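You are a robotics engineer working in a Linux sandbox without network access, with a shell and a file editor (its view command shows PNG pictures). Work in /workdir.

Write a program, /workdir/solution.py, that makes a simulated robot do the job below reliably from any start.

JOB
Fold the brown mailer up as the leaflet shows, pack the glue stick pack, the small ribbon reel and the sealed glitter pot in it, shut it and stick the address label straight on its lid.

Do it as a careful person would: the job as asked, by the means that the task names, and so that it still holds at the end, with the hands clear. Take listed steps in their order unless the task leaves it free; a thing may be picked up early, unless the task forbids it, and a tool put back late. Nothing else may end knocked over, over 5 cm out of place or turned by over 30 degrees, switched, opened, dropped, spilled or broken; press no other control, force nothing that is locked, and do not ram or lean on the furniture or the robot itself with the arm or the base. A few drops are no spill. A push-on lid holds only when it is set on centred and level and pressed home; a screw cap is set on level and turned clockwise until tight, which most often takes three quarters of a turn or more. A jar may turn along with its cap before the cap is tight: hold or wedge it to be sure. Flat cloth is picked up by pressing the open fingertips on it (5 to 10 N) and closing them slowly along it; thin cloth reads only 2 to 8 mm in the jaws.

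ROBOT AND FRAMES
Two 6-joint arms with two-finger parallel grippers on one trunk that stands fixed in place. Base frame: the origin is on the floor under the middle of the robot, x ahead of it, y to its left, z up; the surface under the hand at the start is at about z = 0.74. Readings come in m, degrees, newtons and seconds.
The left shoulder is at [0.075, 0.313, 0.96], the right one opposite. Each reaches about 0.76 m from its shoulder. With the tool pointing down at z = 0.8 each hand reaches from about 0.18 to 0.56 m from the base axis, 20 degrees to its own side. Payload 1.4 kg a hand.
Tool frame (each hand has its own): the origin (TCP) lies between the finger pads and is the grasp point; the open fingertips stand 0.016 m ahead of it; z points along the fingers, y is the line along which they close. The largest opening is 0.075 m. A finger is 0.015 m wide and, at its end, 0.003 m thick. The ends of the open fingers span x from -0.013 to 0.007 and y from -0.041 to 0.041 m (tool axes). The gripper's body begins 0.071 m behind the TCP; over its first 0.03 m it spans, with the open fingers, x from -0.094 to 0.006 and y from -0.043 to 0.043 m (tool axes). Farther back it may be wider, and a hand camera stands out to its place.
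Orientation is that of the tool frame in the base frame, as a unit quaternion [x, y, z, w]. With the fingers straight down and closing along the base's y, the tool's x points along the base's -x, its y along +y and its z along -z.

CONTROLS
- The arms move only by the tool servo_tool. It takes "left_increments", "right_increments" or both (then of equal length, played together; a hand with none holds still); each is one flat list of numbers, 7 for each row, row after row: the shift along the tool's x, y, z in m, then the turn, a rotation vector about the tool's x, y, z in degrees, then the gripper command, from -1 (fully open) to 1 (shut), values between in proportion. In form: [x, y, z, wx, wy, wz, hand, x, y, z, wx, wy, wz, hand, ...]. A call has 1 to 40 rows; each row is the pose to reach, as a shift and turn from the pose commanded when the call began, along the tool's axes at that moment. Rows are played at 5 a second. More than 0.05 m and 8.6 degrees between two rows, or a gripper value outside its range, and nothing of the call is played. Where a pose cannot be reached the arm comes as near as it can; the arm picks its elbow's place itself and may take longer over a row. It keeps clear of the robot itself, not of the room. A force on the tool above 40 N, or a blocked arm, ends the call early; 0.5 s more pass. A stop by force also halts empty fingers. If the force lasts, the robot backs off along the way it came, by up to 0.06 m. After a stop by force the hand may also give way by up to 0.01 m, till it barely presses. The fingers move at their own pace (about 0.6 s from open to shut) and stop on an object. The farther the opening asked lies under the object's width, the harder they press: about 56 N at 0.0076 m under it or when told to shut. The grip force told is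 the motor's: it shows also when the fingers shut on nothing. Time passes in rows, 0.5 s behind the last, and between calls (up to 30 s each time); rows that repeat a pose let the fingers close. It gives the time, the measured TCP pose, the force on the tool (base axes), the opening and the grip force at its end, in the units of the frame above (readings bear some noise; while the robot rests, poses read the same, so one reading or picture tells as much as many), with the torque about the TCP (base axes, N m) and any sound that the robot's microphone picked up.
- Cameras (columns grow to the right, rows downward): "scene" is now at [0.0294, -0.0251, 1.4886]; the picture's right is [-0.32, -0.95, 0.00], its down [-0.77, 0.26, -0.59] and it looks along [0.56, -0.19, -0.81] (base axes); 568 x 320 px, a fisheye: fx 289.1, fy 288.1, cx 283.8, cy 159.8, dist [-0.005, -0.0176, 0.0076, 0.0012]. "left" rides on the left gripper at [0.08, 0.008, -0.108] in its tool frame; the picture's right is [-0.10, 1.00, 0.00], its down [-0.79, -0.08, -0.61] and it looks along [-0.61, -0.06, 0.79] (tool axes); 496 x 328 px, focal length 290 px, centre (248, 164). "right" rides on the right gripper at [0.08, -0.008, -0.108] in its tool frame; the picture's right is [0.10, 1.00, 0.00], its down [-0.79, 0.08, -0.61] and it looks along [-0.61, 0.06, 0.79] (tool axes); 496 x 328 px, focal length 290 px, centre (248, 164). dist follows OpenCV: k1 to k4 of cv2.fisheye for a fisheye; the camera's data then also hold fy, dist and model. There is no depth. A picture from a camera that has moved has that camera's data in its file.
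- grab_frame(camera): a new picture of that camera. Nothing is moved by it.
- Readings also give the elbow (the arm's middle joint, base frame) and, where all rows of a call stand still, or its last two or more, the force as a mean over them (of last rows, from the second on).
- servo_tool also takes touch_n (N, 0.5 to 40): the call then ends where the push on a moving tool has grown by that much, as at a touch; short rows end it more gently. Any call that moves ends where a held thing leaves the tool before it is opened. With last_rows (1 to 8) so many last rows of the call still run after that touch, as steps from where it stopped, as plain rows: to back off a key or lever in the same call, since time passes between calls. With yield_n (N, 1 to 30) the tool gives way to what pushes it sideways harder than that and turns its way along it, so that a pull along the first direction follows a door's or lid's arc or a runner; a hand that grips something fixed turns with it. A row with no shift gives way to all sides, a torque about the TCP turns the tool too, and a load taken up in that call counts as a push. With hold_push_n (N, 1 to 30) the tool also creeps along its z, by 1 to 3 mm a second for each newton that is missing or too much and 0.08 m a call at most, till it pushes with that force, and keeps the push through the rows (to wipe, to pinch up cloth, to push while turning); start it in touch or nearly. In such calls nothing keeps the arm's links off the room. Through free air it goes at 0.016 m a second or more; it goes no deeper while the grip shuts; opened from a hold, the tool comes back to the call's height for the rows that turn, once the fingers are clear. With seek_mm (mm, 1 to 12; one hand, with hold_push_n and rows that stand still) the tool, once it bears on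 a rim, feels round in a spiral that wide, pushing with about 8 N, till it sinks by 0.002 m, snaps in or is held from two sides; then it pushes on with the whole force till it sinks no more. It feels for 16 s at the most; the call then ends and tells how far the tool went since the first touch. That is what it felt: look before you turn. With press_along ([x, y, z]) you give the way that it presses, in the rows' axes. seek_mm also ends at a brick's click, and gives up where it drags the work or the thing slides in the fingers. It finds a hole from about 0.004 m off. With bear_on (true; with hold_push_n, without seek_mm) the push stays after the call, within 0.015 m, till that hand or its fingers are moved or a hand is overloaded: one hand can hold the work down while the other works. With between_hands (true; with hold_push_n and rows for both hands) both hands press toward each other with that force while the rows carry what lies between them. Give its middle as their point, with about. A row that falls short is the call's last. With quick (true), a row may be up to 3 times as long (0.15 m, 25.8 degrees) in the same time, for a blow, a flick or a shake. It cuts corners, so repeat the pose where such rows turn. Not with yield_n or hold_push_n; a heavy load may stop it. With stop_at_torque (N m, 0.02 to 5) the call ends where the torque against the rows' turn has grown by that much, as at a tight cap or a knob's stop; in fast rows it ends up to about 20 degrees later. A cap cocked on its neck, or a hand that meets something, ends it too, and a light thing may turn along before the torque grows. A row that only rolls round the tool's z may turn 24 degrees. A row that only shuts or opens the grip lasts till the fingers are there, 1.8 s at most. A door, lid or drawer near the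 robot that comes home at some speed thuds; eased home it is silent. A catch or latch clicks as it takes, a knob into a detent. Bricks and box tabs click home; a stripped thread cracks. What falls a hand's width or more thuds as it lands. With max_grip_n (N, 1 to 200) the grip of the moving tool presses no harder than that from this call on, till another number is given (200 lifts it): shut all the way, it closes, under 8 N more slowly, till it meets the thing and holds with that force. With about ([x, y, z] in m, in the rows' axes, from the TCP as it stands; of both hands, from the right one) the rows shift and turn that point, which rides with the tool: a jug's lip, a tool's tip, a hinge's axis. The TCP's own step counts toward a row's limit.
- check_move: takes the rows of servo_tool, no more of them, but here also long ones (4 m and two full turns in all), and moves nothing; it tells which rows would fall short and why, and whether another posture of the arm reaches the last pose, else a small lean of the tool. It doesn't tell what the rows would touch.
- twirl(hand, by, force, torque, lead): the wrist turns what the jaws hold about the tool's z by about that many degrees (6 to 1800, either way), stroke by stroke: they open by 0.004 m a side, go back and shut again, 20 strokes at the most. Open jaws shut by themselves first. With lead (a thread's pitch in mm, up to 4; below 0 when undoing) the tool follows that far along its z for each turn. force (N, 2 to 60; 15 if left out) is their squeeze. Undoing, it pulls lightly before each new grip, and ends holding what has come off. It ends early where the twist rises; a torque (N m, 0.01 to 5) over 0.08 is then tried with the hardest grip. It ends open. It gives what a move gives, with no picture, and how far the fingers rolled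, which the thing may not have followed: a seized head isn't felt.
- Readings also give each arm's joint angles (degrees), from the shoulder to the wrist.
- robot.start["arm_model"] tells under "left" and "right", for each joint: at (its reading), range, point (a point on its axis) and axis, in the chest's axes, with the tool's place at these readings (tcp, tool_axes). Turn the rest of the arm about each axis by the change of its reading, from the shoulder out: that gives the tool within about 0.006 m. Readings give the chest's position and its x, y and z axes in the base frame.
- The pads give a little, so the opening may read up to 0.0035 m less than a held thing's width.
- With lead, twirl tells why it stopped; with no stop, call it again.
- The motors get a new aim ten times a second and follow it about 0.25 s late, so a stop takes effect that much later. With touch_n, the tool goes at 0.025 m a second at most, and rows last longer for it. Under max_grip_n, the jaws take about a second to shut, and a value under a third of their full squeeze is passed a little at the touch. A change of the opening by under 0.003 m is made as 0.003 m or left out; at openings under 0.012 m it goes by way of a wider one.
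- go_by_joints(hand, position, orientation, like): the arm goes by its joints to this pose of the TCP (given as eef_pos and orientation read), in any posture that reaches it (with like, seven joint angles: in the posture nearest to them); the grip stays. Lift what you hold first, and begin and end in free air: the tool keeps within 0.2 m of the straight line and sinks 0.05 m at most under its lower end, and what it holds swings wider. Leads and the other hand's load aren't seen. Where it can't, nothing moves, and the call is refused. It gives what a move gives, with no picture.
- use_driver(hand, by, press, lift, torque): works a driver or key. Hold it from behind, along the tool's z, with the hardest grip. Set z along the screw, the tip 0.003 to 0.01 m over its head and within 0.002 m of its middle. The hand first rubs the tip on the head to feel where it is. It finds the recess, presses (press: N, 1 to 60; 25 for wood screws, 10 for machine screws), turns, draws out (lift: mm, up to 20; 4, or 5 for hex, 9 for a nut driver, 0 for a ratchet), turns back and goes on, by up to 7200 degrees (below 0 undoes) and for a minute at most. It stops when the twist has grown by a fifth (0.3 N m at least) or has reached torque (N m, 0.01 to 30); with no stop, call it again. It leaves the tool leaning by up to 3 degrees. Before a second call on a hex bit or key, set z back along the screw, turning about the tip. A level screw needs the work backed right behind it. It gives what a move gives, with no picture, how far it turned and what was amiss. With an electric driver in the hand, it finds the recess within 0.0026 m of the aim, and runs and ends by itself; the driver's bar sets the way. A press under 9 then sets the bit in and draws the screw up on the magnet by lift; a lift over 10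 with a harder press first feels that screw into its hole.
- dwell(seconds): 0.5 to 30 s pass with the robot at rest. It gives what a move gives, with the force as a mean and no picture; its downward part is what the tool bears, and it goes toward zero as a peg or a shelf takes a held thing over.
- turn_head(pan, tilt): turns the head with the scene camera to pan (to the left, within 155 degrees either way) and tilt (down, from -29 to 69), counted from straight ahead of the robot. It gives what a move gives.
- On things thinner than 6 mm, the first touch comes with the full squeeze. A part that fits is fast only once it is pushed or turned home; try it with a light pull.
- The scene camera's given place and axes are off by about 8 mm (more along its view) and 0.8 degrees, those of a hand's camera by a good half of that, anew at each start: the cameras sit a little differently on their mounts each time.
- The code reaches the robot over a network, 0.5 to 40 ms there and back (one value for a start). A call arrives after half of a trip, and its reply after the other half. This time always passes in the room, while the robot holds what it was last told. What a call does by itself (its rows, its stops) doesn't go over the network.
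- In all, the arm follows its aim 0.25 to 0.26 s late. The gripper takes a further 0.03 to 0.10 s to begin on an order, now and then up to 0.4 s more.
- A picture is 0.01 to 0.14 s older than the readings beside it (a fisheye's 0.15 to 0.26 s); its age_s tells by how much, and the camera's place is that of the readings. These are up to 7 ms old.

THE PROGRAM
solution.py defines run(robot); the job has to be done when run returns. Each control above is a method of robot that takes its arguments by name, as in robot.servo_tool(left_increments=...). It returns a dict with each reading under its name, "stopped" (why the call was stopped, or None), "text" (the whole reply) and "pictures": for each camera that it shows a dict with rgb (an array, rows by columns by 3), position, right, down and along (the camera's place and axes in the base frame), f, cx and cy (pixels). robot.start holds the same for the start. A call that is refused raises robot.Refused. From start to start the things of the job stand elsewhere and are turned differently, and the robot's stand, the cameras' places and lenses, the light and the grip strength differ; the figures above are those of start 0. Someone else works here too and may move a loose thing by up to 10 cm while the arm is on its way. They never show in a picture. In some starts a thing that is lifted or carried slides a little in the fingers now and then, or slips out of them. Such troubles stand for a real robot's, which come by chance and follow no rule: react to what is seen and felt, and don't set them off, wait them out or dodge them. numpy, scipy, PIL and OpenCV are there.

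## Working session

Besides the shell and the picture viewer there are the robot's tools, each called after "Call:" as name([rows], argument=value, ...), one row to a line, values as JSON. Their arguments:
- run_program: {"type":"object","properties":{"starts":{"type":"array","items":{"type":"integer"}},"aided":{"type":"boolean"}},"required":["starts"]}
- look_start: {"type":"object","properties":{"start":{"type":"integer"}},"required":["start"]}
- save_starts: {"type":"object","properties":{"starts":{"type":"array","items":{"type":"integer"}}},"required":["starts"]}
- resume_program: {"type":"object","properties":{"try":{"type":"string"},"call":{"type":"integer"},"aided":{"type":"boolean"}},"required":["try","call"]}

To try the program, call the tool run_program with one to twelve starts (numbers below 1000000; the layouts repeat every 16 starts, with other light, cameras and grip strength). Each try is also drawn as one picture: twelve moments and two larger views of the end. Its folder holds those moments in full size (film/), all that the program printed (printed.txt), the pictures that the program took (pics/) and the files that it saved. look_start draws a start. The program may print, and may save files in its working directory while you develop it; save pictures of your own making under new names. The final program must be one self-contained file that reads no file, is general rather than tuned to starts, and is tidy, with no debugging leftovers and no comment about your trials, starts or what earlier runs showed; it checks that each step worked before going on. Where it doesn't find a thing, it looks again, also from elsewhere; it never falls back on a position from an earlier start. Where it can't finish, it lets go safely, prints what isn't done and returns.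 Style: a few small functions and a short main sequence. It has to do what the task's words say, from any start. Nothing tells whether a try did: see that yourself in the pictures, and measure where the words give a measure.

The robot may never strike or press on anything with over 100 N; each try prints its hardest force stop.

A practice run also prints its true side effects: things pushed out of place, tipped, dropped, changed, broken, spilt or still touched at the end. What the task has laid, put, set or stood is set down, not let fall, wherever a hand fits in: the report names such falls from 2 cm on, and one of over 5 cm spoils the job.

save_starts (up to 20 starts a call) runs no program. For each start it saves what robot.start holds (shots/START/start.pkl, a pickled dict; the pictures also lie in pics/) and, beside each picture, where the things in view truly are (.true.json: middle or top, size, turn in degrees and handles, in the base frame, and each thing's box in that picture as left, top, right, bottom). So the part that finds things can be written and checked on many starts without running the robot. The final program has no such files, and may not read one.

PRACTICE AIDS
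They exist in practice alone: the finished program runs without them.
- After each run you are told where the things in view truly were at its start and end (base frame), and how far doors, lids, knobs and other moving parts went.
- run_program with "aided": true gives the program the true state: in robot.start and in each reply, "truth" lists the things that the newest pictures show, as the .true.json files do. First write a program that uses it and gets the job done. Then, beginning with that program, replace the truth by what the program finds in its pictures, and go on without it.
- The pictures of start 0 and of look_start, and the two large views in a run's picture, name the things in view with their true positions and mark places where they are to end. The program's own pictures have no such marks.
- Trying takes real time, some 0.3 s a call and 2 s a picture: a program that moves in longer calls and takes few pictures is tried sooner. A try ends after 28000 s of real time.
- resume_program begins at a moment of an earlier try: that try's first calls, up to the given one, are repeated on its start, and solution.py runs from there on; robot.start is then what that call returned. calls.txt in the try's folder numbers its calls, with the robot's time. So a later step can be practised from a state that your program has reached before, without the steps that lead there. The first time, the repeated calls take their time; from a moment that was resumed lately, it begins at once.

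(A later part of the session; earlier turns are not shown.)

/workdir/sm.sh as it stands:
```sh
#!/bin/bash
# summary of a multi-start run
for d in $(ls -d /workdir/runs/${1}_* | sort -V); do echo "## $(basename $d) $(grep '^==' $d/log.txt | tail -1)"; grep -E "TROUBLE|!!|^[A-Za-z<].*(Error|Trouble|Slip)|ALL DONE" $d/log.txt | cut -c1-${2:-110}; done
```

View /workdir/tmp_pl.png

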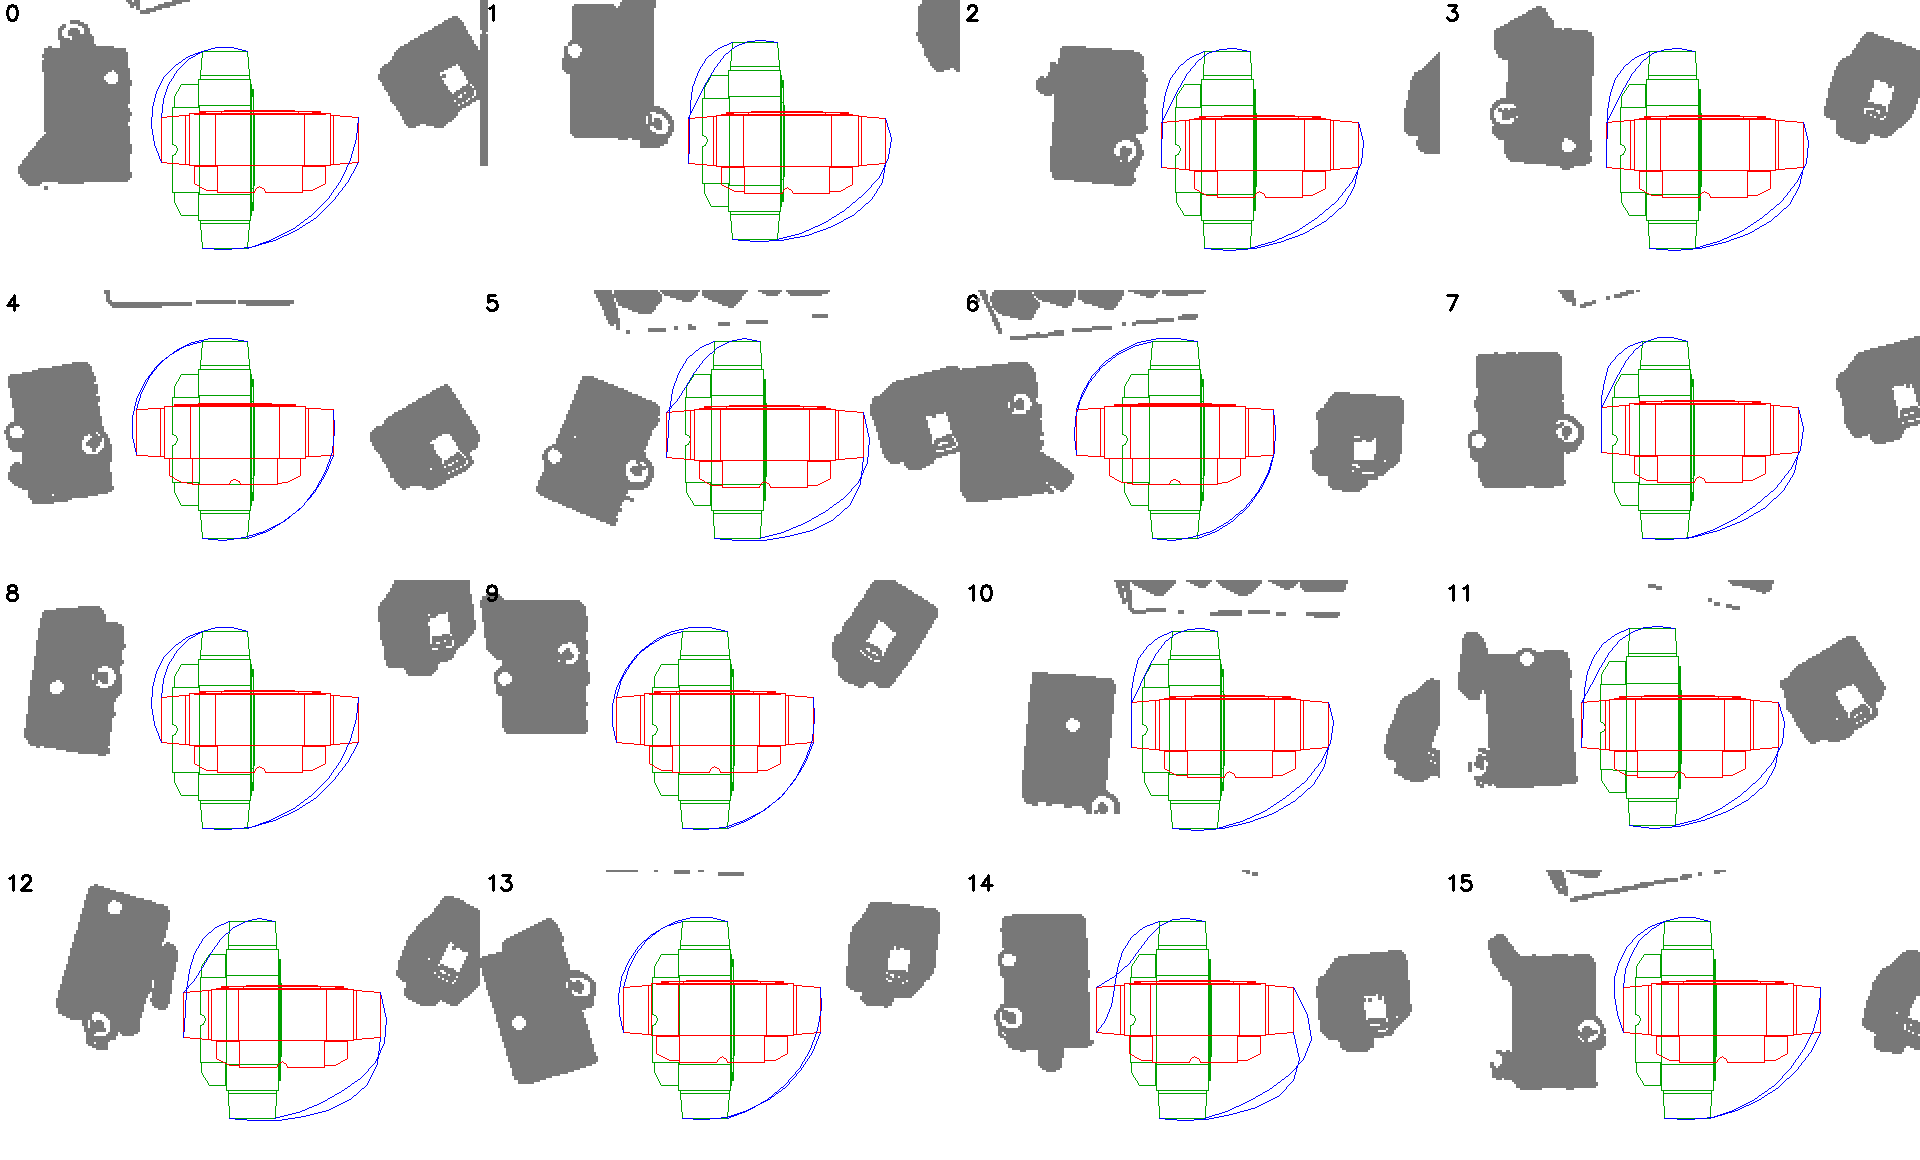

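Call:
run_program(starts=[64,67,70,71,72,79,74,76,85,78,91,65], aided=true)

```text
start 64: the program ran to its end; ended at 1100 s after 630 calls; force stops 0; side effects: none; picture: runs/104_start64/film.png
truly, at the start (base frame, m): brown mailer middle [0.37, -0.067, 0.741], turned -91.0 degrees; glue stick pack middle [0.353, 0.374, 0.761], turned 141.0 degrees; brown mailer inside top [0.374, -0.067, 0.743], turned -91.0 degrees; small ribbon reel middle [0.579, 0.309, 0.76], turned 126.0 degrees; sealed glitter pot middle [0.491, 0.235, 0.765], turned 174.0 degrees; address label middle [0.452, -0.401, 0.815], turned -60.0 degrees; brown mailer front wall middle [0.292, -0.066, 0.741], turned to 0.0 degrees (shut 90.0, open 0.0); brown mailer right front ear middle [0.293, -0.173, 0.741], turned to -0.0 degrees (shut 90.0, open 0.0); brown mailer left front ear middle [0.295, 0.041, 0.741], turned to -0.0 degrees (shut 90.0, open 0.0); brown mailer left inner wall middle [0.372, 0.107, 0.741], turned to -0.0 degrees (shut 90.0, open 0.0); order parts board middle [0.44, 0.296, 0.746], turned -90.0 degrees; brown mailer right outer wall middle [0.369, -0.182, 0.741], turned to -0.0 degrees (shut 90.0, open 0.0); brown mailer left wall top middle [0.372, 0.078, 0.741], turned to -0.0 degrees (shut 90.0, open 0.0); brown mailer left outer wall middle [0.371, 0.048, 0.741], turned to -0.0 degrees (shut 90.0, open 0.0); brown mailer right wall top middle [0.369, -0.212, 0.741], turned to -0.0 degrees (shut 90.0, open 0.0); brown mailer back wall middle [0.448, -0.068, 0.741], turned to -0.0 degrees (shut 90.0, open 0.0)
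truly, at the end (base frame, m): address label middle [0.416, -0.066, 0.794], turned -90.0 degrees; label feeder middle [0.491, -0.378, 0.777], turned -60.0 degrees; order parts board middle [0.44, 0.296, 0.746], turned -90.0 degrees
truly, parts that move: brown mailer front wall turns from 90 (shut) to 0 (open) degrees: 0 at the start, 0 to 145.9 on the way, 89.2 at the end; brown mailer right front ear turns from 90 (shut) to 0 (open) degrees: -0 at the start, -27 to 162.6 on the way, 89.4 at the end; brown mailer left front ear turns from 90 (shut) to 0 (open) degrees: -0 at the start, -27 to 162.2 on the way, 89.4 at the end; brown mailer left inner wall turns from 90 (shut) to 0 (open) degrees: -0 at the start, -0 to 110.8 on the way, 84.5 at the end; brown mailer right outer wall turns from 90 (shut) to 0 (open) degrees: -0 at the start, -0.1 to 90.5 on the way, 89.5 at the end; brown mailer left wall top turns from 90 (shut) to 0 (open) degrees: -0 at the start, -0.1 to 99.1 on the way, 94.7 at the end; brown mailer left outer wall turns from 90 (shut) to 0 (open) degrees: -0 at the start, -0.1 to 90.5 on the way, 89.5 at the end; brown mailer right wall top turns from 90 (shut) to 0 (open) degrees: -0 at the start, -0 to 98 on the way, 88.1 at the end

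start 67: the program ran to its end; ended at 1233 s after 699 calls; force stops 0; side effects: none; picture: runs/104_start67/film.png
truly, at the start (base frame, m): brown mailer middle [0.501, -0.127, 0.741], turned -15.0 degrees; glue stick pack middle [0.599, 0.298, 0.761], turned 120.0 degrees; brown mailer inside top [0.502, -0.123, 0.743], turned -15.0 degrees; small ribbon reel middle [0.427, 0.323, 0.764], turned -173.0 degrees; sealed glitter pot middle [0.367, 0.205, 0.765], turned -139.0 degrees; address label middle [0.436, -0.366, 0.815], turned -110.0 degrees; brown mailer left inner wall middle [0.333, -0.082, 0.741], turned to -0.0 degrees (shut 90.0, open 0.0); brown mailer left wall top middle [0.361, -0.09, 0.741], turned to -0.0 degrees (shut 90.0, open 0.0); brown mailer left outer wall middle [0.39, -0.097, 0.741], turned to -0.0 degrees (shut 90.0, open 0.0); brown mailer left front ear middle [0.378, -0.173, 0.741], turned to -0.0 degrees (shut 90.0, open 0.0); brown mailer left back ear middle [0.417, -0.025, 0.741], turned to 0.0 degrees (shut 90.0, open 0.0); brown mailer left lid wing middle [0.448, 0.048, 0.741], turned to 0.0 degrees (shut 90.0, open 0.0); brown mailer front wall middle [0.481, -0.202, 0.741], turned to 0.0 degrees (shut 90.0, open 0.0); order parts board middle [0.482, 0.251, 0.746], turned -92.0 degrees; brown mailer back wall middle [0.521, -0.051, 0.741], turned to -0.0 degrees (shut 90.0, open 0.0); brown mailer tuck flap middle [0.559, 0.093, 0.741], turned to -0.0 degrees (shut 90.0, open 0.0)
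truly, at the end (base frame, m): address label middle [0.421, -0.079, 0.794], turned -90.0 degrees; label feeder middle [0.479, -0.381, 0.777], turned -110.0 degrees; order parts board middle [0.482, 0.251, 0.746], turned -92.0 degrees
truly, parts that move: brown mailer left inner wall turns from 90 (shut) to 0 (open) degrees: -0 at the start, -0 to 111.5 on the way, 85 at the end; brown mailer left wall top turns from 90 (shut) to 0 (open) degrees: -0 at the start, -0.1 to 99.4 on the way, 94.2 at the end; brown mailer left outer wall turns from 90 (shut) to 0 (open) degrees: -0 at the start, -0.1 to 90.5 on the way, 89.5 at the end; brown mailer left front ear turns from 90 (shut) to 0 (open) degrees: -0 at the start, -27.3 to 160.5 on the way, 89.4 at the end; brown mailer left back ear turns from 90 (shut) to 0 (open) degrees: 0 at the start, -28.3 to 153.6 on the way, 89.4 at the end; brown mailer left lid wing turns from 90 (shut) to 0 (open) degrees: 0 at the start, -0.1 to 172 on the way, 88.8 at the end; brown mailer front wall turns from 90 (shut) to 0 (open) degrees: 0 at the start, -0.1 to 146.1 on the way, 89.2 at the end; brown mailer back wall turns from 90 (shut) to 0 (open) degrees: -0 at the start, -0 to 147 on the way, 91.2 at the end

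start 70: the program ran to its end; ended at 1053 s after 625 calls; force stops 0; side effects: none; picture: runs/104_start70/film.png
truly, at the start (base frame, m): brown mailer middle [0.35, 0.024, 0.741], turned -157.0 degrees; glue stick pack middle [0.328, 0.304, 0.76], turned -124.0 degrees; brown mailer inside top [0.351, 0.02, 0.743], turned -157.0 degrees; small ribbon reel middle [0.437, 0.34, 0.764], turned 0.0 degrees; sealed glitter pot middle [0.318, 0.482, 0.76], turned -146.0 degrees; address label middle [0.319, -0.298, 0.815], turned -94.0 degrees; brown mailer right outer wall middle [0.244, -0.021, 0.741], turned to -0.0 degrees (shut 90.0, open 0.0); brown mailer right wall top middle [0.216, -0.033, 0.741], turned to -0.0 degrees (shut 90.0, open 0.0); brown mailer right back ear middle [0.281, -0.089, 0.741], turned to 0.0 degrees (shut 90.0, open 0.0); brown mailer right front ear middle [0.221, 0.052, 0.741], turned to -0.0 degrees (shut 90.0, open 0.0); brown mailer right inner wall middle [0.19, -0.044, 0.741], turned to -0.0 degrees (shut 90.0, open 0.0); brown mailer back wall middle [0.38, -0.048, 0.741], turned to -0.0 degrees (shut 90.0, open 0.0); brown mailer front wall middle [0.319, 0.095, 0.741], turned to 0.0 degrees (shut 90.0, open 0.0); brown mailer right lid wing middle [0.322, -0.157, 0.741], turned to 0.0 degrees (shut 90.0, open 0.0); brown mailer lid middle [0.41, -0.119, 0.741], turned to -0.0 degrees (shut 90.0, open 0.0); brown mailer left outer wall middle [0.456, 0.068, 0.741], turned to -0.0 degrees (shut 90.0, open 0.0)
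truly, at the end (base frame, m): address label middle [0.422, 0.014, 0.794], turned -85.0 degrees; order parts board middle [0.401, 0.399, 0.746], turned -83.0 degrees; label feeder middle [0.364, -0.301, 0.777], turned -94.0 degrees
truly, parts that move: brown mailer right outer wall turns from 90 (shut) to 0 (open) degrees: -0 at the start, -0.1 to 90.2 on the way, 89.5 at the end; brown mailer right wall top turns from 90 (shut) to 0 (open) degrees: -0 at the start, -0 to 98.5 on the way, 92.6 at the end; brown mailer right back ear turns from 90 (shut) to 0 (open) degrees: 0 at the start, -28.6 to 146.6 on the way, 89.4 at the end; brown mailer right front ear turns from 90 (shut) to 0 (open) degrees: -0 at the start, -26.7 to 166.9 on the way, 89.4 at the end; brown mailer right inner wall turns from 90 (shut) to 0 (open) degrees: -0 at the start, -0 to 110.5 on the way, 86.6 at the end; brown mailer back wall turns from 90 (shut) to 0 (open) degrees: -0 at the start, -0 to 147 on the way, 91.2 at the end; brown mailer front wall turns from 90 (shut) to 0 (open) degrees: 0 at the start, 0 to 145.8 on the way, 89.3 at the end; brown mailer right lid wing turns from 90 (shut) to 0 (open) degrees: 0 at the start, 0 to 172 on the way, 88.9 at the end

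start 71: the program ran to its end; ended at 1120 s after 649 calls; force stops 0; side effects: none; picture: runs/104_start71/film.png
truly, at the start (base frame, m): brown mailer middle [0.453, -0.046, 0.741], turned 117.0 degrees; glue stick pack middle [0.464, 0.342, 0.761], turned 144.0 degrees; brown mailer inside top [0.449, -0.048, 0.743], turned 117.0 degrees; small ribbon reel middle [0.378, 0.214, 0.76], turned -48.0 degrees; sealed glitter pot middle [0.355, 0.373, 0.765], turned 120.0 degrees; address label middle [0.41, -0.413, 0.815], turned -74.0 degrees; label feeder middle [0.454, -0.401, 0.777], turned -74.0 degrees; order parts board middle [0.414, 0.307, 0.746], turned -88.0 degrees; brown mailer right inner wall middle [0.374, 0.108, 0.741], turned to 0.0 degrees (shut 90.0, open 0.0); brown mailer right wall top middle [0.387, 0.083, 0.741], turned to -0.0 degrees (shut 90.0, open 0.0); brown mailer right outer wall middle [0.401, 0.056, 0.741], turned to -0.0 degrees (shut 90.0, open 0.0); brown mailer right front ear middle [0.472, 0.084, 0.741], turned to -0.0 degrees (shut 90.0, open 0.0); brown mailer right back ear middle [0.336, 0.014, 0.741], turned to 0.0 degrees (shut 90.0, open 0.0); brown mailer right lid wing middle [0.271, -0.032, 0.741], turned to 0.0 degrees (shut 90.0, open 0.0); brown mailer left lid wing middle [0.359, -0.203, 0.741], turned to 0.0 degrees (shut 90.0, open 0.0); brown mailer front wall middle [0.522, -0.011, 0.741], turned to 0.0 degrees (shut 90.0, open 0.0)
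truly, at the end (base frame, m): address label middle [0.422, -0.07, 0.794], turned -87.0 degrees; label feeder middle [0.454, -0.401, 0.777], turned -74.0 degrees; order parts board middle [0.414, 0.307, 0.746], turned -88.0 degrees
truly, parts that move: brown mailer right inner wall turns from 90 (shut) to 0 (open) degrees: 0 at the start, -3.5 to 110.4 on the way, 91.2 at the end; brown mailer right wall top turns from 90 (shut) to 0 (open) degrees: -0 at the start, -0 to 99.1 on the way, 88 at the end; brown mailer right outer wall turns from 90 (shut) to 0 (open) degrees: -0 at the start, -0.1 to 90.5 on the way, 89.5 at the end; brown mailer right front ear turns from 90 (shut) to 0 (open) degrees: -0 at the start, -25.8 to 166.4 on the way, 89.4 at the end; brown mailer right back ear turns from 90 (shut) to 0 (open) degrees: 0 at the start, -29.4 to 152.4 on the way, 89.4 at the end; brown mailer right lid wing turns from 90 (shut) to 0 (open) degrees: 0 at the start, 0 to 172 on the way, 88.9 at the end; brown mailer left lid wing turns from 90 (shut) to 0 (open) degrees: 0 at the start, 0 to 172 on the way, 88.8 at the end; brown mailer front wall turns from 90 (shut) to 0 (open) degrees: 0 at the start, -0.1 to 145.6 on the way, 89.2 at the end

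start 72: the program ran to its end; ended at 1233 s after 734 calls; force stops 0; side effects: none; picture: runs/104_start72/film.png
truly, at the start (base frame, m): brown mailer middle [0.435, -0.077, 0.741], turned -104.0 degrees; glue stick pack middle [0.566, 0.317, 0.761], turned -85.0 degrees; brown mailer inside top [0.438, -0.078, 0.743], turned -104.0 degrees; small ribbon reel middle [0.447, 0.254, 0.764], turned -3.0 degrees; sealed glitter pot middle [0.425, 0.343, 0.765], turned -71.0 degrees; address label middle [0.511, -0.366, 0.815], turned -82.0 degrees; brown mailer right inner wall middle [0.392, -0.246, 0.741], turned to -0.0 degrees (shut 90.0, open 0.0); brown mailer right wall top middle [0.399, -0.218, 0.741], turned to -0.0 degrees (shut 90.0, open 0.0); label feeder middle [0.556, -0.359, 0.777], turned -82.0 degrees; brown mailer right outer wall middle [0.407, -0.189, 0.741], turned to -0.0 degrees (shut 90.0, open 0.0); brown mailer right front ear middle [0.334, -0.163, 0.741], turned to -0.0 degrees (shut 90.0, open 0.0); order parts board middle [0.453, 0.322, 0.746], turned -98.0 degrees; brown mailer right back ear middle [0.483, -0.2, 0.741], turned to 0.0 degrees (shut 90.0, open 0.0); brown mailer right lid wing middle [0.562, -0.208, 0.741], turned to 0.0 degrees (shut 90.0, open 0.0)
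truly, at the end (base frame, m): address label middle [0.417, -0.073, 0.794], turned -82.0 degrees; order parts board middle [0.453, 0.322, 0.746], turned -98.0 degrees; label feeder middle [0.556, -0.359, 0.777], turned -82.0 degrees
truly, parts that move: brown mailer right inner wall turns from 90 (shut) to 0 (open) degrees: -0 at the start, -4.8 to 113.2 on the way, 89 at the end; brown mailer right wall top turns from 90 (shut) to 0 (open) degrees: -0 at the start, -0 to 99.2 on the way, 90.2 at the end; brown mailer right outer wall turns from 90 (shut) to 0 (open) degrees: -0 at the start, -0.1 to 90.5 on the way, 89.5 at the end; brown mailer right front ear turns from 90 (shut) to 0 (open) degrees: -0 at the start, -27.9 to 171.5 on the way, 89.4 at the end; brown mailer right back ear turns from 90 (shut) to 0 (open) degrees: 0 at the start, -34.5 to 152.9 on the way, 89.4 at the end; brown mailer right lid wing turns from 90 (shut) to 0 (open) degrees: 0 at the start, 0 to 172 on the way, 95.2 at the end; brown mailer front wall turns from 90 (shut) to 0 (open) degrees: 0 at the start, 0 to 146.6 on the way, 89.3 at the end; brown mailer back wall turns from 90 (shut) to 0 (open) degrees: -0 at the start, -0 to 148.4 on the way, 91.2 at the end

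start 79: the program ran to its end; ended at 1083 s after 642 calls; force stops 0; side effects: none; picture: runs/104_start79/film.png
truly, at the start (base frame, m): brown mailer middle [0.442, -0.064, 0.741], turned 144.0 degrees; glue stick pack middle [0.464, 0.322, 0.761], turned -142.0 degrees; brown mailer inside top [0.44, -0.067, 0.743], turned 144.0 degrees; small ribbon reel middle [0.326, 0.173, 0.764], turned 40.0 degrees; sealed glitter pot middle [0.271, 0.342, 0.759], turned -40.0 degrees; address label middle [0.339, -0.434, 0.815], turned -111.0 degrees; brown mailer right lid wing middle [0.273, -0.133, 0.741], turned to 0.0 degrees (shut 90.0, open 0.0); brown mailer right back ear middle [0.311, -0.063, 0.741], turned to 0.0 degrees (shut 90.0, open 0.0); brown mailer lid middle [0.351, -0.189, 0.741], turned to -0.0 degrees (shut 90.0, open 0.0); brown mailer back wall middle [0.396, -0.127, 0.741], turned to -0.0 degrees (shut 90.0, open 0.0); brown mailer right inner wall middle [0.302, 0.039, 0.741], turned to -0.0 degrees (shut 90.0, open 0.0); brown mailer right wall top middle [0.325, 0.021, 0.741], turned to -0.0 degrees (shut 90.0, open 0.0); brown mailer right front ear middle [0.401, 0.061, 0.741], turned to -0.0 degrees (shut 90.0, open 0.0); brown mailer right outer wall middle [0.35, 0.004, 0.741], turned to -0.0 degrees (shut 90.0, open 0.0); order parts board middle [0.36, 0.247, 0.746], turned -89.0 degrees; brown mailer tuck flap middle [0.308, -0.247, 0.741], turned to -0.0 degrees (shut 90.0, open 0.0)
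truly, at the end (base frame, m): address label middle [0.434, -0.105, 0.794], turned -88.0 degrees; label feeder middle [0.382, -0.451, 0.777], turned -111.0 degrees; order parts board middle [0.353, 0.248, 0.746], turned -88.0 degrees; brown mailer right wall top middle [0.435, -0.168, 0.795], turned to 83.7 degrees (shut 90.0, open 0.0); brown mailer right outer wall middle [0.436, -0.172, 0.768], turned to 89.5 degrees (shut 90.0, open 0.0); brown mailer right inner wall middle [0.435, -0.164, 0.77], turned to 95.5 degrees (shut 90.0, open 0.0)
truly, parts that move: brown mailer right lid wing turns from 90 (shut) to 0 (open) degrees: 0 at the start, 0 to 172 on the way, 88.9 at the end; brown mailer right back ear turns from 90 (shut) to 0 (open) degrees: 0 at the start, -27.6 to 152 on the way, 89.4 at the end; brown mailer lid turns from 90 (shut) to 0 (open) degrees: -0 at the start, -69.1 to 91.5 on the way, 91.4 at the end; brown mailer back wall turns from 90 (shut) to 0 (open) degrees: -0 at the start, -0 to 146.2 on the way, 91.2 at the end; brown mailer right inner wall turns from 90 (shut) to 0 (open) degrees: -0 at the start, -0 to 112.9 on the way, 95.5 at the end; brown mailer right wall top turns from 90 (shut) to 0 (open) degrees: -0 at the start, -0 to 94.6 on the way, 83.7 at the end; brown mailer right front ear turns from 90 (shut) to 0 (open) degrees: -0 at the start, -22.5 to 161.4 on the way, 89.4 at the end; brown mailer right outer wall turns from 90 (shut) to 0 (open) degrees: -0 at the start, -0.1 to 90.5 on the way, 89.5 at the end

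start 74: the program ran to its end; ended at 1085 s after 624 calls; force stops 0; side effects: none; picture: runs/104_start74/film.png
truly, at the start (base frame, m): brown mailer middle [0.334, -0.08, 0.741], turned -132.0 degrees; glue stick pack middle [0.442, 0.246, 0.761], turned -96.0 degrees; brown mailer inside top [0.337, -0.083, 0.743], turned -132.0 degrees; small ribbon reel middle [0.218, 0.183, 0.76], turned 42.0 degrees; sealed glitter pot middle [0.372, 0.235, 0.765], turned -140.0 degrees; address label middle [0.312, -0.443, 0.815], turned -110.0 degrees; brown mailer right outer wall middle [0.257, -0.166, 0.741], turned to -0.0 degrees (shut 90.0, open 0.0); brown mailer right back ear middle [0.32, -0.211, 0.741], turned to 0.0 degrees (shut 90.0, open 0.0); brown mailer right wall top middle [0.238, -0.189, 0.741], turned to -0.0 degrees (shut 90.0, open 0.0); brown mailer back wall middle [0.392, -0.132, 0.741], turned to -0.0 degrees (shut 90.0, open 0.0); brown mailer right front ear middle [0.205, -0.11, 0.741], turned to -0.0 degrees (shut 90.0, open 0.0); brown mailer front wall middle [0.276, -0.029, 0.741], turned to 0.0 degrees (shut 90.0, open 0.0); brown mailer right inner wall middle [0.218, -0.21, 0.741], turned to -0.0 degrees (shut 90.0, open 0.0); brown mailer right lid wing middle [0.386, -0.255, 0.741], turned to 0.0 degrees (shut 90.0, open 0.0); brown mailer lid middle [0.449, -0.183, 0.741], turned to -0.0 degrees (shut 90.0, open 0.0); brown mailer left outer wall middle [0.41, 0.006, 0.741], turned to -0.0 degrees (shut 90.0, open 0.0)
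truly, at the end (base frame, m): address label middle [0.432, -0.078, 0.794], turned -87.0 degrees; label feeder middle [0.355, -0.458, 0.777], turned -110.0 degrees; order parts board middle [0.358, 0.257, 0.746], turned -94.0 degrees
truly, parts that move: brown mailer right outer wall turns from 90 (shut) to 0 (open) degrees: -0 at the start, -0.1 to 90.5 on the way, 89.5 at the end; brown mailer right back ear turns from 90 (shut) to 0 (open) degrees: 0 at the start, -28.4 to 149.4 on the way, 89.4 at the end; brown mailer right wall top turns from 90 (shut) to 0 (open) degrees: -0 at the start, -0 to 97.8 on the way, 87 at the end; brown mailer back wall turns from 90 (shut) to 0 (open) degrees: -0 at the start, -0 to 147 on the way, 91.2 at the end; brown mailer right front ear turns from 90 (shut) to 0 (open) degrees: -0 at the start, -22.8 to 164.4 on the way, 89.4 at the end; brown mailer front wall turns from 90 (shut) to 0 (open) degrees: 0 at the start, -0.1 to 144.5 on the way, 89.3 at the end; brown mailer right inner wall turns from 90 (shut) to 0 (open) degrees: -0 at the start, -0 to 110.5 on the way, 92.2 at the end; brown mailer right lid wing turns from 90 (shut) to 0 (open) degrees: 0 at the start, 0 to 172 on the way, 88.8 at the end

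start 76: the program ran to its end; ended at 1163 s after 696 calls; force stops 1, the hardest at 40 N; side effects: none; picture: runs/104_start76/film.png
truly, at the start (base frame, m): brown mailer middle [0.41, -0.102, 0.741], turned -108.0 degrees; glue stick pack middle [0.448, 0.138, 0.754], turned -11.0 degrees; brown mailer inside top [0.414, -0.103, 0.743], turned -108.0 degrees; small ribbon reel middle [0.347, 0.259, 0.76], turned -1.0 degrees; sealed glitter pot middle [0.562, 0.225, 0.765], turned 119.0 degrees; address label middle [0.428, -0.39, 0.815], turned -118.0 degrees; brown mailer left front ear middle [0.371, 0.024, 0.741], turned to -0.0 degrees (shut 90.0, open 0.0); brown mailer right front ear middle [0.304, -0.18, 0.741], turned to -0.0 degrees (shut 90.0, open 0.0); brown mailer front wall middle [0.336, -0.078, 0.741], turned to 0.0 degrees (shut 90.0, open 0.0); brown mailer right outer wall middle [0.374, -0.211, 0.741], turned to -0.0 degrees (shut 90.0, open 0.0); brown mailer right wall top middle [0.365, -0.24, 0.741], turned to -0.0 degrees (shut 90.0, open 0.0); brown mailer right inner wall middle [0.355, -0.267, 0.741], turned to -0.0 degrees (shut 90.0, open 0.0); brown mailer left wall top middle [0.456, 0.035, 0.741], turned to -0.0 degrees (shut 90.0, open 0.0); brown mailer left inner wall middle [0.465, 0.063, 0.741], turned to -0.0 degrees (shut 90.0, open 0.0); brown mailer left outer wall middle [0.446, 0.007, 0.741], turned to -0.0 degrees (shut 90.0, open 0.0); brown mailer right back ear middle [0.449, -0.228, 0.741], turned to 0.0 degrees (shut 90.0, open 0.0)
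truly, at the end (base frame, m): address label middle [0.427, -0.116, 0.794], turned -89.0 degrees; label feeder middle [0.469, -0.411, 0.777], turned -118.0 degrees; brown mailer right wall top middle [0.431, -0.183, 0.795], turned to 86.8 degrees (shut 90.0, open 0.0); order parts board middle [0.485, 0.239, 0.746], turned -107.0 degrees; brown mailer right outer wall middle [0.432, -0.186, 0.768], turned to 89.5 degrees (shut 90.0, open 0.0); brown mailer right inner wall middle [0.431, -0.179, 0.769], turned to 92.5 degrees (shut 90.0, open 0.0)
truly, parts that move: brown mailer left front ear turns from 90 (shut) to 0 (open) degrees: -0 at the start, -16.9 to 158.3 on the way, 89.4 at the end; brown mailer right front ear turns from 90 (shut) to 0 (open) degrees: -0 at the start, -16.9 to 162.8 on the way, 89.4 at the end; brown mailer front wall turns from 90 (shut) to 0 (open) degrees: 0 at the start, 0 to 142.4 on the way, 89.3 at the end; brown mailer right outer wall turns from 90 (shut) to 0 (open) degrees: -0 at the start, -0.1 to 90.5 on the way, 89.5 at the end; brown mailer right wall top turns from 90 (shut) to 0 (open) degrees: -0 at the start, -0.4 to 94.9 on the way, 86.8 at the end; brown mailer right inner wall turns from 90 (shut) to 0 (open) degrees: -0 at the start, -0 to 111.5 on the way, 92.5 at the end; brown mailer left wall top turns from 90 (shut) to 0 (open) degrees: -0 at the start, -0.1 to 99.1 on the way, 94.8 at the end; brown mailer left inner wall turns from 90 (shut) to 0 (open) degrees: -0 at the start, -0.1 to 110.9 on the way, 84.4 at the end

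start 85: the program ran to its end; ended at 1052 s after 616 calls; force stops 0; side effects: none; picture: runs/104_start85/film.png
truly, at the start (base frame, m): brown mailer middle [0.433, -0.063, 0.741], turned 133.0 degrees; glue stick pack middle [0.402, 0.225, 0.761], turned -56.0 degrees; brown mailer inside top [0.43, -0.065, 0.743], turned 133.0 degrees; small ribbon reel middle [0.309, 0.156, 0.761], turned -132.0 degrees; sealed glitter pot middle [0.333, 0.304, 0.765], turned -148.0 degrees; address label middle [0.361, -0.404, 0.815], turned -75.0 degrees; brown mailer lid middle [0.321, -0.168, 0.741], turned to -0.0 degrees (shut 90.0, open 0.0); brown mailer back wall middle [0.376, -0.116, 0.741], turned to -0.0 degrees (shut 90.0, open 0.0); brown mailer right lid wing middle [0.254, -0.099, 0.741], turned to 0.0 degrees (shut 90.0, open 0.0); brown mailer right inner wall middle [0.314, 0.064, 0.741], turned to -0.0 degrees (shut 90.0, open 0.0); brown mailer right back ear middle [0.304, -0.037, 0.741], turned to 0.0 degrees (shut 90.0, open 0.0); order parts board middle [0.359, 0.231, 0.746], turned -113.0 degrees; brown mailer right wall top middle [0.334, 0.043, 0.741], turned to -0.0 degrees (shut 90.0, open 0.0); brown mailer tuck flap middle [0.268, -0.218, 0.741], turned to -0.0 degrees (shut 90.0, open 0.0); brown mailer right outer wall middle [0.355, 0.021, 0.741], turned to -0.0 degrees (shut 90.0, open 0.0); brown mailer right front ear middle [0.416, 0.068, 0.741], turned to -0.0 degrees (shut 90.0, open 0.0)
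truly, at the end (base frame, m): address label middle [0.416, -0.118, 0.794], turned -92.0 degrees; label feeder middle [0.405, -0.392, 0.777], turned -74.0 degrees; order parts board middle [0.359, 0.23, 0.746], turned -113.0 degrees; brown mailer right wall top middle [0.411, -0.175, 0.795], turned to 87.3 degrees (shut 90.0, open 0.0); brown mailer right outer wall middle [0.41, -0.178, 0.768], turned to 89.5 degrees (shut 90.0, open 0.0); brown mailer right inner wall middle [0.411, -0.171, 0.769], turned to 91.9 degrees (shut 90.0, open 0.0)
truly, parts that move: brown mailer lid turns from 90 (shut) to 0 (open) degrees: -0 at the start, -67.7 to 91.5 on the way, 91.4 at the end; brown mailer back wall turns from 90 (shut) to 0 (open) degrees: -0 at the start, -0 to 146.9 on the way, 91.2 at the end; brown mailer right lid wing turns from 90 (shut) to 0 (open) degrees: 0 at the start, 0 to 172 on the way, 88.8 at the end; brown mailer right inner wall turns from 90 (shut) to 0 (open) degrees: -0 at the start, -0 to 110.4 on the way, 91.9 at the end; brown mailer right back ear turns from 90 (shut) to 0 (open) degrees: 0 at the start, -27.9 to 145.9 on the way, 89.4 at the end; brown mailer right wall top turns from 90 (shut) to 0 (open) degrees: -0 at the start, -0 to 97.7 on the way, 87.3 at the end; brown mailer tuck flap turns from 90 (shut) to 0 (open) degrees: -0 at the start, -1.1 to 142.9 on the way, 88.1 at the end; brown mailer right outer wall turns from 90 (shut) to 0 (open) degrees: -0 at the start, -0.1 to 89.9 on the way, 89.5 at the end

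start 78: the program ran to its end; ended at 1071 s after 619 calls; force stops 0; side effects: none; picture: runs/104_start78/film.png
truly, at the start (base frame, m): brown mailer middle [0.38, -0.017, 0.741], turned -87.0 degrees; glue stick pack middle [0.333, 0.278, 0.761], turned 171.0 degrees; brown mailer inside top [0.384, -0.017, 0.743], turned -87.0 degrees; small ribbon reel middle [0.367, 0.35, 0.764], turned -15.0 degrees; sealed glitter pot middle [0.476, 0.353, 0.765], turned -123.0 degrees; address label middle [0.352, -0.329, 0.815], turned -85.0 degrees; brown mailer front wall middle [0.302, -0.022, 0.741], turned to 0.0 degrees (shut 90.0, open 0.0); brown mailer right front ear middle [0.31, -0.128, 0.741], turned to -0.0 degrees (shut 90.0, open 0.0); brown mailer left front ear middle [0.297, 0.086, 0.741], turned to -0.0 degrees (shut 90.0, open 0.0); brown mailer right outer wall middle [0.387, -0.132, 0.741], turned to -0.0 degrees (shut 90.0, open 0.0); brown mailer left inner wall middle [0.37, 0.157, 0.741], turned to -0.0 degrees (shut 90.0, open 0.0); brown mailer right wall top middle [0.388, -0.162, 0.741], turned to -0.0 degrees (shut 90.0, open 0.0); brown mailer left wall top middle [0.371, 0.128, 0.741], turned to -0.0 degrees (shut 90.0, open 0.0); order parts board middle [0.454, 0.293, 0.746], turned -88.0 degrees; brown mailer left outer wall middle [0.373, 0.098, 0.741], turned to -0.0 degrees (shut 90.0, open 0.0); brown mailer right inner wall middle [0.39, -0.191, 0.741], turned to -0.0 degrees (shut 90.0, open 0.0)
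truly, at the end (base frame, m): address label middle [0.437, -0.025, 0.794], turned -87.0 degrees; label feeder middle [0.397, -0.326, 0.777], turned -85.0 degrees; order parts board middle [0.455, 0.297, 0.746], turned -90.0 degrees
truly, parts that move: brown mailer front wall turns from 90 (shut) to 0 (open) degrees: 0 at the start, 0 to 144.7 on the way, 89.2 at the end; brown mailer right front ear turns from 90 (shut) to 0 (open) degrees: -0 at the start, -23.6 to 159.7 on the way, 89.4 at the end; brown mailer left front ear turns from 90 (shut) to 0 (open) degrees: -0 at the start, -23.6 to 163.4 on the way, 89.4 at the end; brown mailer right outer wall turns from 90 (shut) to 0 (open) degrees: -0 at the start, -0.1 to 90.5 on the way, 89.5 at the end; brown mailer left inner wall turns from 90 (shut) to 0 (open) degrees: -0 at the start, -0 to 111.2 on the way, 84.5 at the end; brown mailer right wall top turns from 90 (shut) to 0 (open) degrees: -0 at the start, -0 to 98.8 on the way, 87 at the end; brown mailer left wall top turns from 90 (shut) to 0 (open) degrees: -0 at the start, -0 to 99.2 on the way, 94.7 at the end; brown mailer left outer wall turns from 90 (shut) to 0 (open) degrees: -0 at the start, -0.1 to 90.5 on the way, 89.5 at the end

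start 91: the program ran to its end; ended at 1220 s after 710 calls; force stops 0; side effects: none; picture: runs/104_start91/film.png
truly, at the start (base frame, m): brown mailer middle [0.447, -0.06, 0.741], turned 43.0 degrees; glue stick pack middle [0.493, 0.396, 0.754], turned 174.0 degrees; brown mailer inside top [0.445, -0.057, 0.743], turned 43.0 degrees; small ribbon reel middle [0.292, 0.367, 0.761], turned -98.0 degrees; sealed glitter pot middle [0.489, 0.279, 0.765], turned 4.0 degrees; address label middle [0.387, -0.323, 0.815], turned -59.0 degrees; order parts board middle [0.393, 0.284, 0.746], turned -86.0 degrees; label feeder middle [0.426, -0.299, 0.777], turned -59.0 degrees; brown mailer right lid wing middle [0.41, 0.119, 0.741], turned to 0.0 degrees (shut 90.0, open 0.0); brown mailer tuck flap middle [0.291, 0.105, 0.741], turned to -0.0 degrees (shut 90.0, open 0.0); brown mailer lid middle [0.341, 0.052, 0.741], turned to -0.0 degrees (shut 90.0, open 0.0); brown mailer right back ear middle [0.473, 0.07, 0.741], turned to 0.0 degrees (shut 90.0, open 0.0); brown mailer back wall middle [0.394, -0.003, 0.741], turned to -0.0 degrees (shut 90.0, open 0.0); brown mailer left front ear middle [0.422, -0.189, 0.741], turned to -0.0 degrees (shut 90.0, open 0.0); brown mailer left inner wall middle [0.321, -0.179, 0.741], turned to -0.0 degrees (shut 90.0, open 0.0); brown mailer left lid wing middle [0.271, -0.013, 0.741], turned to 0.0 degrees (shut 90.0, open 0.0)
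truly, at the end (base frame, m): address label middle [0.401, -0.038, 0.794], turned -87.0 degrees; label feeder middle [0.425, -0.299, 0.777], turned -58.0 degrees; order parts board middle [0.393, 0.284, 0.746], turned -86.0 degrees
truly, parts that move: brown mailer right lid wing turns from 90 (shut) to 0 (open) degrees: 0 at the start, 0 to 172 on the way, 91.8 at the end; brown mailer tuck flap turns from 90 (shut) to 0 (open) degrees: -0 at the start, -2.3 to 118.8 on the way, 88 at the end; brown mailer lid turns from 90 (shut) to 0 (open) degrees: -0 at the start, -64.9 to 91.5 on the way, 91.5 at the end; brown mailer right back ear turns from 90 (shut) to 0 (open) degrees: 0 at the start, -28.3 to 151.5 on the way, 89.4 at the end; brown mailer back wall turns from 90 (shut) to 0 (open) degrees: -0 at the start, -0 to 147 on the way, 91.2 at the end; brown mailer left front ear turns from 90 (shut) to 0 (open) degrees: -0 at the start, -26.5 to 164.8 on the way, 89.4 at the end; brown mailer left inner wall turns from 90 (shut) to 0 (open) degrees: -0 at the start, -0.1 to 110.8 on the way, 85.1 at the end; brown mailer left lid wing turns from 90 (shut) to 0 (open) degrees: 0 at the start, 0 to 172 on the way, 89 at the end

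start 65: the program ran to its end; ended at 1112 s after 651 calls; force stops 1, the hardest at 40 N; side effects: none; picture: runs/104_start65/film.png
truly, at the start (base frame, m): brown mailer middle [0.471, -0.197, 0.741], turned -123.0 degrees; glue stick pack middle [0.633, 0.179, 0.761], turned -46.0 degrees; brown mailer inside top [0.474, -0.199, 0.743], turned -123.0 degrees; small ribbon reel middle [0.413, 0.123, 0.76], turned -8.0 degrees; sealed glitter pot middle [0.549, 0.278, 0.765], turned -108.0 degrees; address label middle [0.565, -0.491, 0.815], turned -65.0 degrees; brown mailer right front ear middle [0.348, -0.244, 0.741], turned to -0.0 degrees (shut 90.0, open 0.0); brown mailer right outer wall middle [0.408, -0.293, 0.741], turned to -0.0 degrees (shut 90.0, open 0.0); brown mailer right wall top middle [0.391, -0.318, 0.741], turned to -0.0 degrees (shut 90.0, open 0.0); brown mailer right inner wall middle [0.375, -0.342, 0.741], turned to -0.0 degrees (shut 90.0, open 0.0); brown mailer front wall middle [0.405, -0.154, 0.741], turned to 0.0 degrees (shut 90.0, open 0.0); brown mailer right back ear middle [0.476, -0.328, 0.741], turned to 0.0 degrees (shut 90.0, open 0.0); brown mailer back wall middle [0.536, -0.239, 0.741], turned to -0.0 degrees (shut 90.0, open 0.0); brown mailer left front ear middle [0.465, -0.065, 0.741], turned to -0.0 degrees (shut 90.0, open 0.0); brown mailer right lid wing middle [0.548, -0.362, 0.741], turned to 0.0 degrees (shut 90.0, open 0.0); brown mailer left outer wall middle [0.533, -0.1, 0.741], turned to -0.0 degrees (shut 90.0, open 0.0)
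truly, at the end (base frame, m): address label middle [0.448, -0.144, 0.794], turned -94.0 degrees; brown mailer right wall top middle [0.44, -0.205, 0.794], turned to 92.3 degrees (shut 90.0, open 0.0); brown mailer right outer wall middle [0.44, -0.208, 0.768], turned to 89.5 degrees (shut 90.0, open 0.0); label feeder middle [0.606, -0.472, 0.777], turned -65.0 degrees; brown mailer right inner wall middle [0.44, -0.201, 0.769], turned to 87.0 degrees (shut 90.0, open 0.0)
truly, parts that move: brown mailer right front ear turns from 90 (shut) to 0 (open) degrees: -0 at the start, -19.9 to 168.1 on the way, 89.4 at the end; brown mailer right outer wall turns from 90 (shut) to 0 (open) degrees: -0 at the start, -0.1 to 90.5 on the way, 89.5 at the end; brown mailer right wall top turns from 90 (shut) to 0 (open) degrees: -0 at the start, -0 to 98 on the way, 92.3 at the end; brown mailer right inner wall turns from 90 (shut) to 0 (open) degrees: -0 at the start, -0.8 to 106.8 on the way, 87 at the end; brown mailer front wall turns from 90 (shut) to 0 (open) degrees: 0 at the start, 0 to 143.4 on the way, 89.3 at the end; brown mailer right back ear turns from 90 (shut) to 0 (open) degrees: 0 at the start, -28.2 to 155.3 on the way, 89.4 at the end; brown mailer back wall turns from 90 (shut) to 0 (open) degrees: -0 at the start, -0 to 146.9 on the way, 91.2 at the end; brown mailer left front ear turns from 90 (shut) to 0 (open) degrees: -0 at the start, -19.9 to 159.7 on the way, 89.4 at the end
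```

```bash
cd /workdir; ./sm.sh 104 150 | grep -v "TROUBLE inner"; for d in runs/104_*; do echo -n "$(basename $d) "; grep "items" $d/log.txt | tail -2 | cut -c1-200; done; cat runs/104_start64/printed.txt
```

```text
## 104_start64 == s18: call 628, t=0 s, real 2794 s
ALL DONE
## 104_start65 == s18: call 649, t=0 s, real 2906 s
   TROUBLE the left back ear did not stay bent
ALL DONE
## 104_start67 == s18: call 697, t=0 s, real 3065 s
ALL DONE
## 104_start70 == s18: call 623, t=0 s, real 2721 s
ALL DONE
## 104_start71 == s18: call 647, t=0 s, real 2847 s
   TROUBLE the glue stick pack was missed
ALL DONE
## 104_start72 == s18: call 732, t=0 s, real 3134 s
   TROUBLE the left back ear did not stay bent
   !! a move ended early: stopped in row 8 (right hand): the held thing left the tool; the commanded pose is now the measured one {'right': [52, 54, 5
   TROUBLE a move ended early: stopped in row 8 (right hand): the held thing left the tool; the commanded pose is now the measured one
   TROUBLE the right wing did not stay bent
   TROUBLE the right wing did not stay bent
ALL DONE
## 104_start74 == s18: call 622, t=0 s, real 2915 s
ALL DONE
## 104_start76 == s18: call 694, t=0 s, real 3079 s
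   TROUBLE the left wing did not stay bent
   TROUBLE the ribbon reel is no longer there
ALL DONE
## 104_start78 == s18: call 617, t=0 s, real 2755 s
ALL DONE
## 104_start79 == s18: call 640, t=0 s, real 2917 s
   TROUBLE the left wing did not stay bent
ALL DONE
## 104_start85 == s18: call 614, t=0 s, real 2655 s
ALL DONE
## 104_start91 == s18: call 708, t=0 s, real 3153 s
   TROUBLE the right wing did not stay bent
ALL DONE
104_start64    items pack(5 33 12) y177 t0 reel(-21 -11 15) y-147 t0 pot(38 -10 16) y-90 t0 label(362 16 75) y28 t0
   items pack(6 34 12) y178 t0 reel(-20 -11 15) y-146 t0 pot(39 -9 16) y-89 t0 label(22 -2 54) y-2 t3
104_start65    items pack(-3 29 12) y-3 t0 reel(-20 -12 15) y113 t0 pot(39 -10 16) y-20 t0 label(364 140 75) y29 t0
   items pack(-3 28 12) y-3 t0 reel(-21 -13 15) y113 t0 pot(38 -10 16) y-20 t0 label(25 2 54) y0 t3
104_start67    items pack(3 32 12) y178 t0 reel(-23 -9 15) y-89 t0 pot(36 -12 16) y-36 t0 label(307 15 75) y-20 t0
   items pack(4 32 12) y177 t0 reel(-23 -9 15) y-90 t0 pot(36 -13 16) y-37 t0 label(20 -1 54) y-1 t3
104_start70    items pack(3 33 12) y176 t0 reel(-25 -9 15) y75 t0 pot(39 -7 16) y-100 t0 label(331 -132 75) y-8 t0
   items pack(3 33 12) y177 t0 reel(-25 -10 15) y75 t0 pot(39 -6 16) y-99 t0 label(23 -3 54) y0 t3
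104_start71    items pack(3 32 12) y178 t0 reel(-24 -10 15) y55 t0 pot(36 -19 16) y-172 t0 label(364 -38 75) y12 t0
   items pack(2 32 12) y179 t0 reel(-24 -9 15) y55 t0 pot(36 -18 16) y-172 t0 label(22 0 54) y-1 t3
104_start72    items pack(-2 34 12) y178 t0 reel(-24 -7 15) y93 t0 pot(35 -4 16) y-9 t0 label(330 45 75) y1 t0
   items pack(-2 35 12) y179 t0 reel(-24 -7 15) y94 t0 pot(35 -3 16) y-8 t0 label(21 -1 54) y0 t3
104_start74    items pack(-3 29 12) y-177 t0 reel(-25 -6 25) y175 t25 pot(34 -13 16) y-46 t0 label(380 -140 75) y-23 t0
   items pack(-4 29 12) y-178 t0 reel(-25 -11 24) y173 t21 pot(34 -12 16) y-46 t0 label(21 -0 54) y-1 t3
104_start76    items pack(4 35 17) y-2 t90 reel(-26 -1 15) y3 t0 pot(31 -14 16) y-149 t0 label(295 -10 75) y-29 t0
   items pack(3 35 17) y-2 t90 reel(-26 -0 15) y3 t0 pot(32 -13 16) y-149 t0 label(18 -2 54) y-1 t3
104_start78    items pack(4 33 12) y177 t0 reel(-21 -8 15) y59 t0 pot(39 -12 16) y-49 t0 label(329 -101 75) y3 t0
   items pack(4 33 12) y178 t0 reel(-21 -8 15) y60 t0 pot(38 -12 16) y-49 t0 label(24 -1 54) y0 t3
104_start79    items pack(-10 35 12) y-180 t0 reel(-23 -8 15) y156 t0 pot(36 -1 16) y25 t0 label(346 -112 75) y-24 t0
   items pack(-11 36 12) y-180 t0 reel(-24 -8 15) y156 t0 pot(36 -1 16) y25 t0 label(22 -0 54) y-1 t3
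104_start85    items pack(3 33 12) y-3 t0 reel(-22 -8 15) y8 t0 pot(38 -14 16) y-67 t0 label(315 -62 75) y15 t0
   items pack(3 33 12) y-3 t0 reel(-22 -8 15) y8 t0 pot(38 -14 16) y-68 t0 label(26 2 54) y-1 t3
104_start91    items pack(9 31 17) y177 t90 reel(-24 -11 15) y-69 t0 pot(34 -23 16) y91 t0 label(306 -30 75) y29 t0
   items pack(9 32 17) y177 t90 reel(-24 -10 15) y-69 t0 pot(34 -22 16) y91 t0 label(23 -1 54) y0 t3
```

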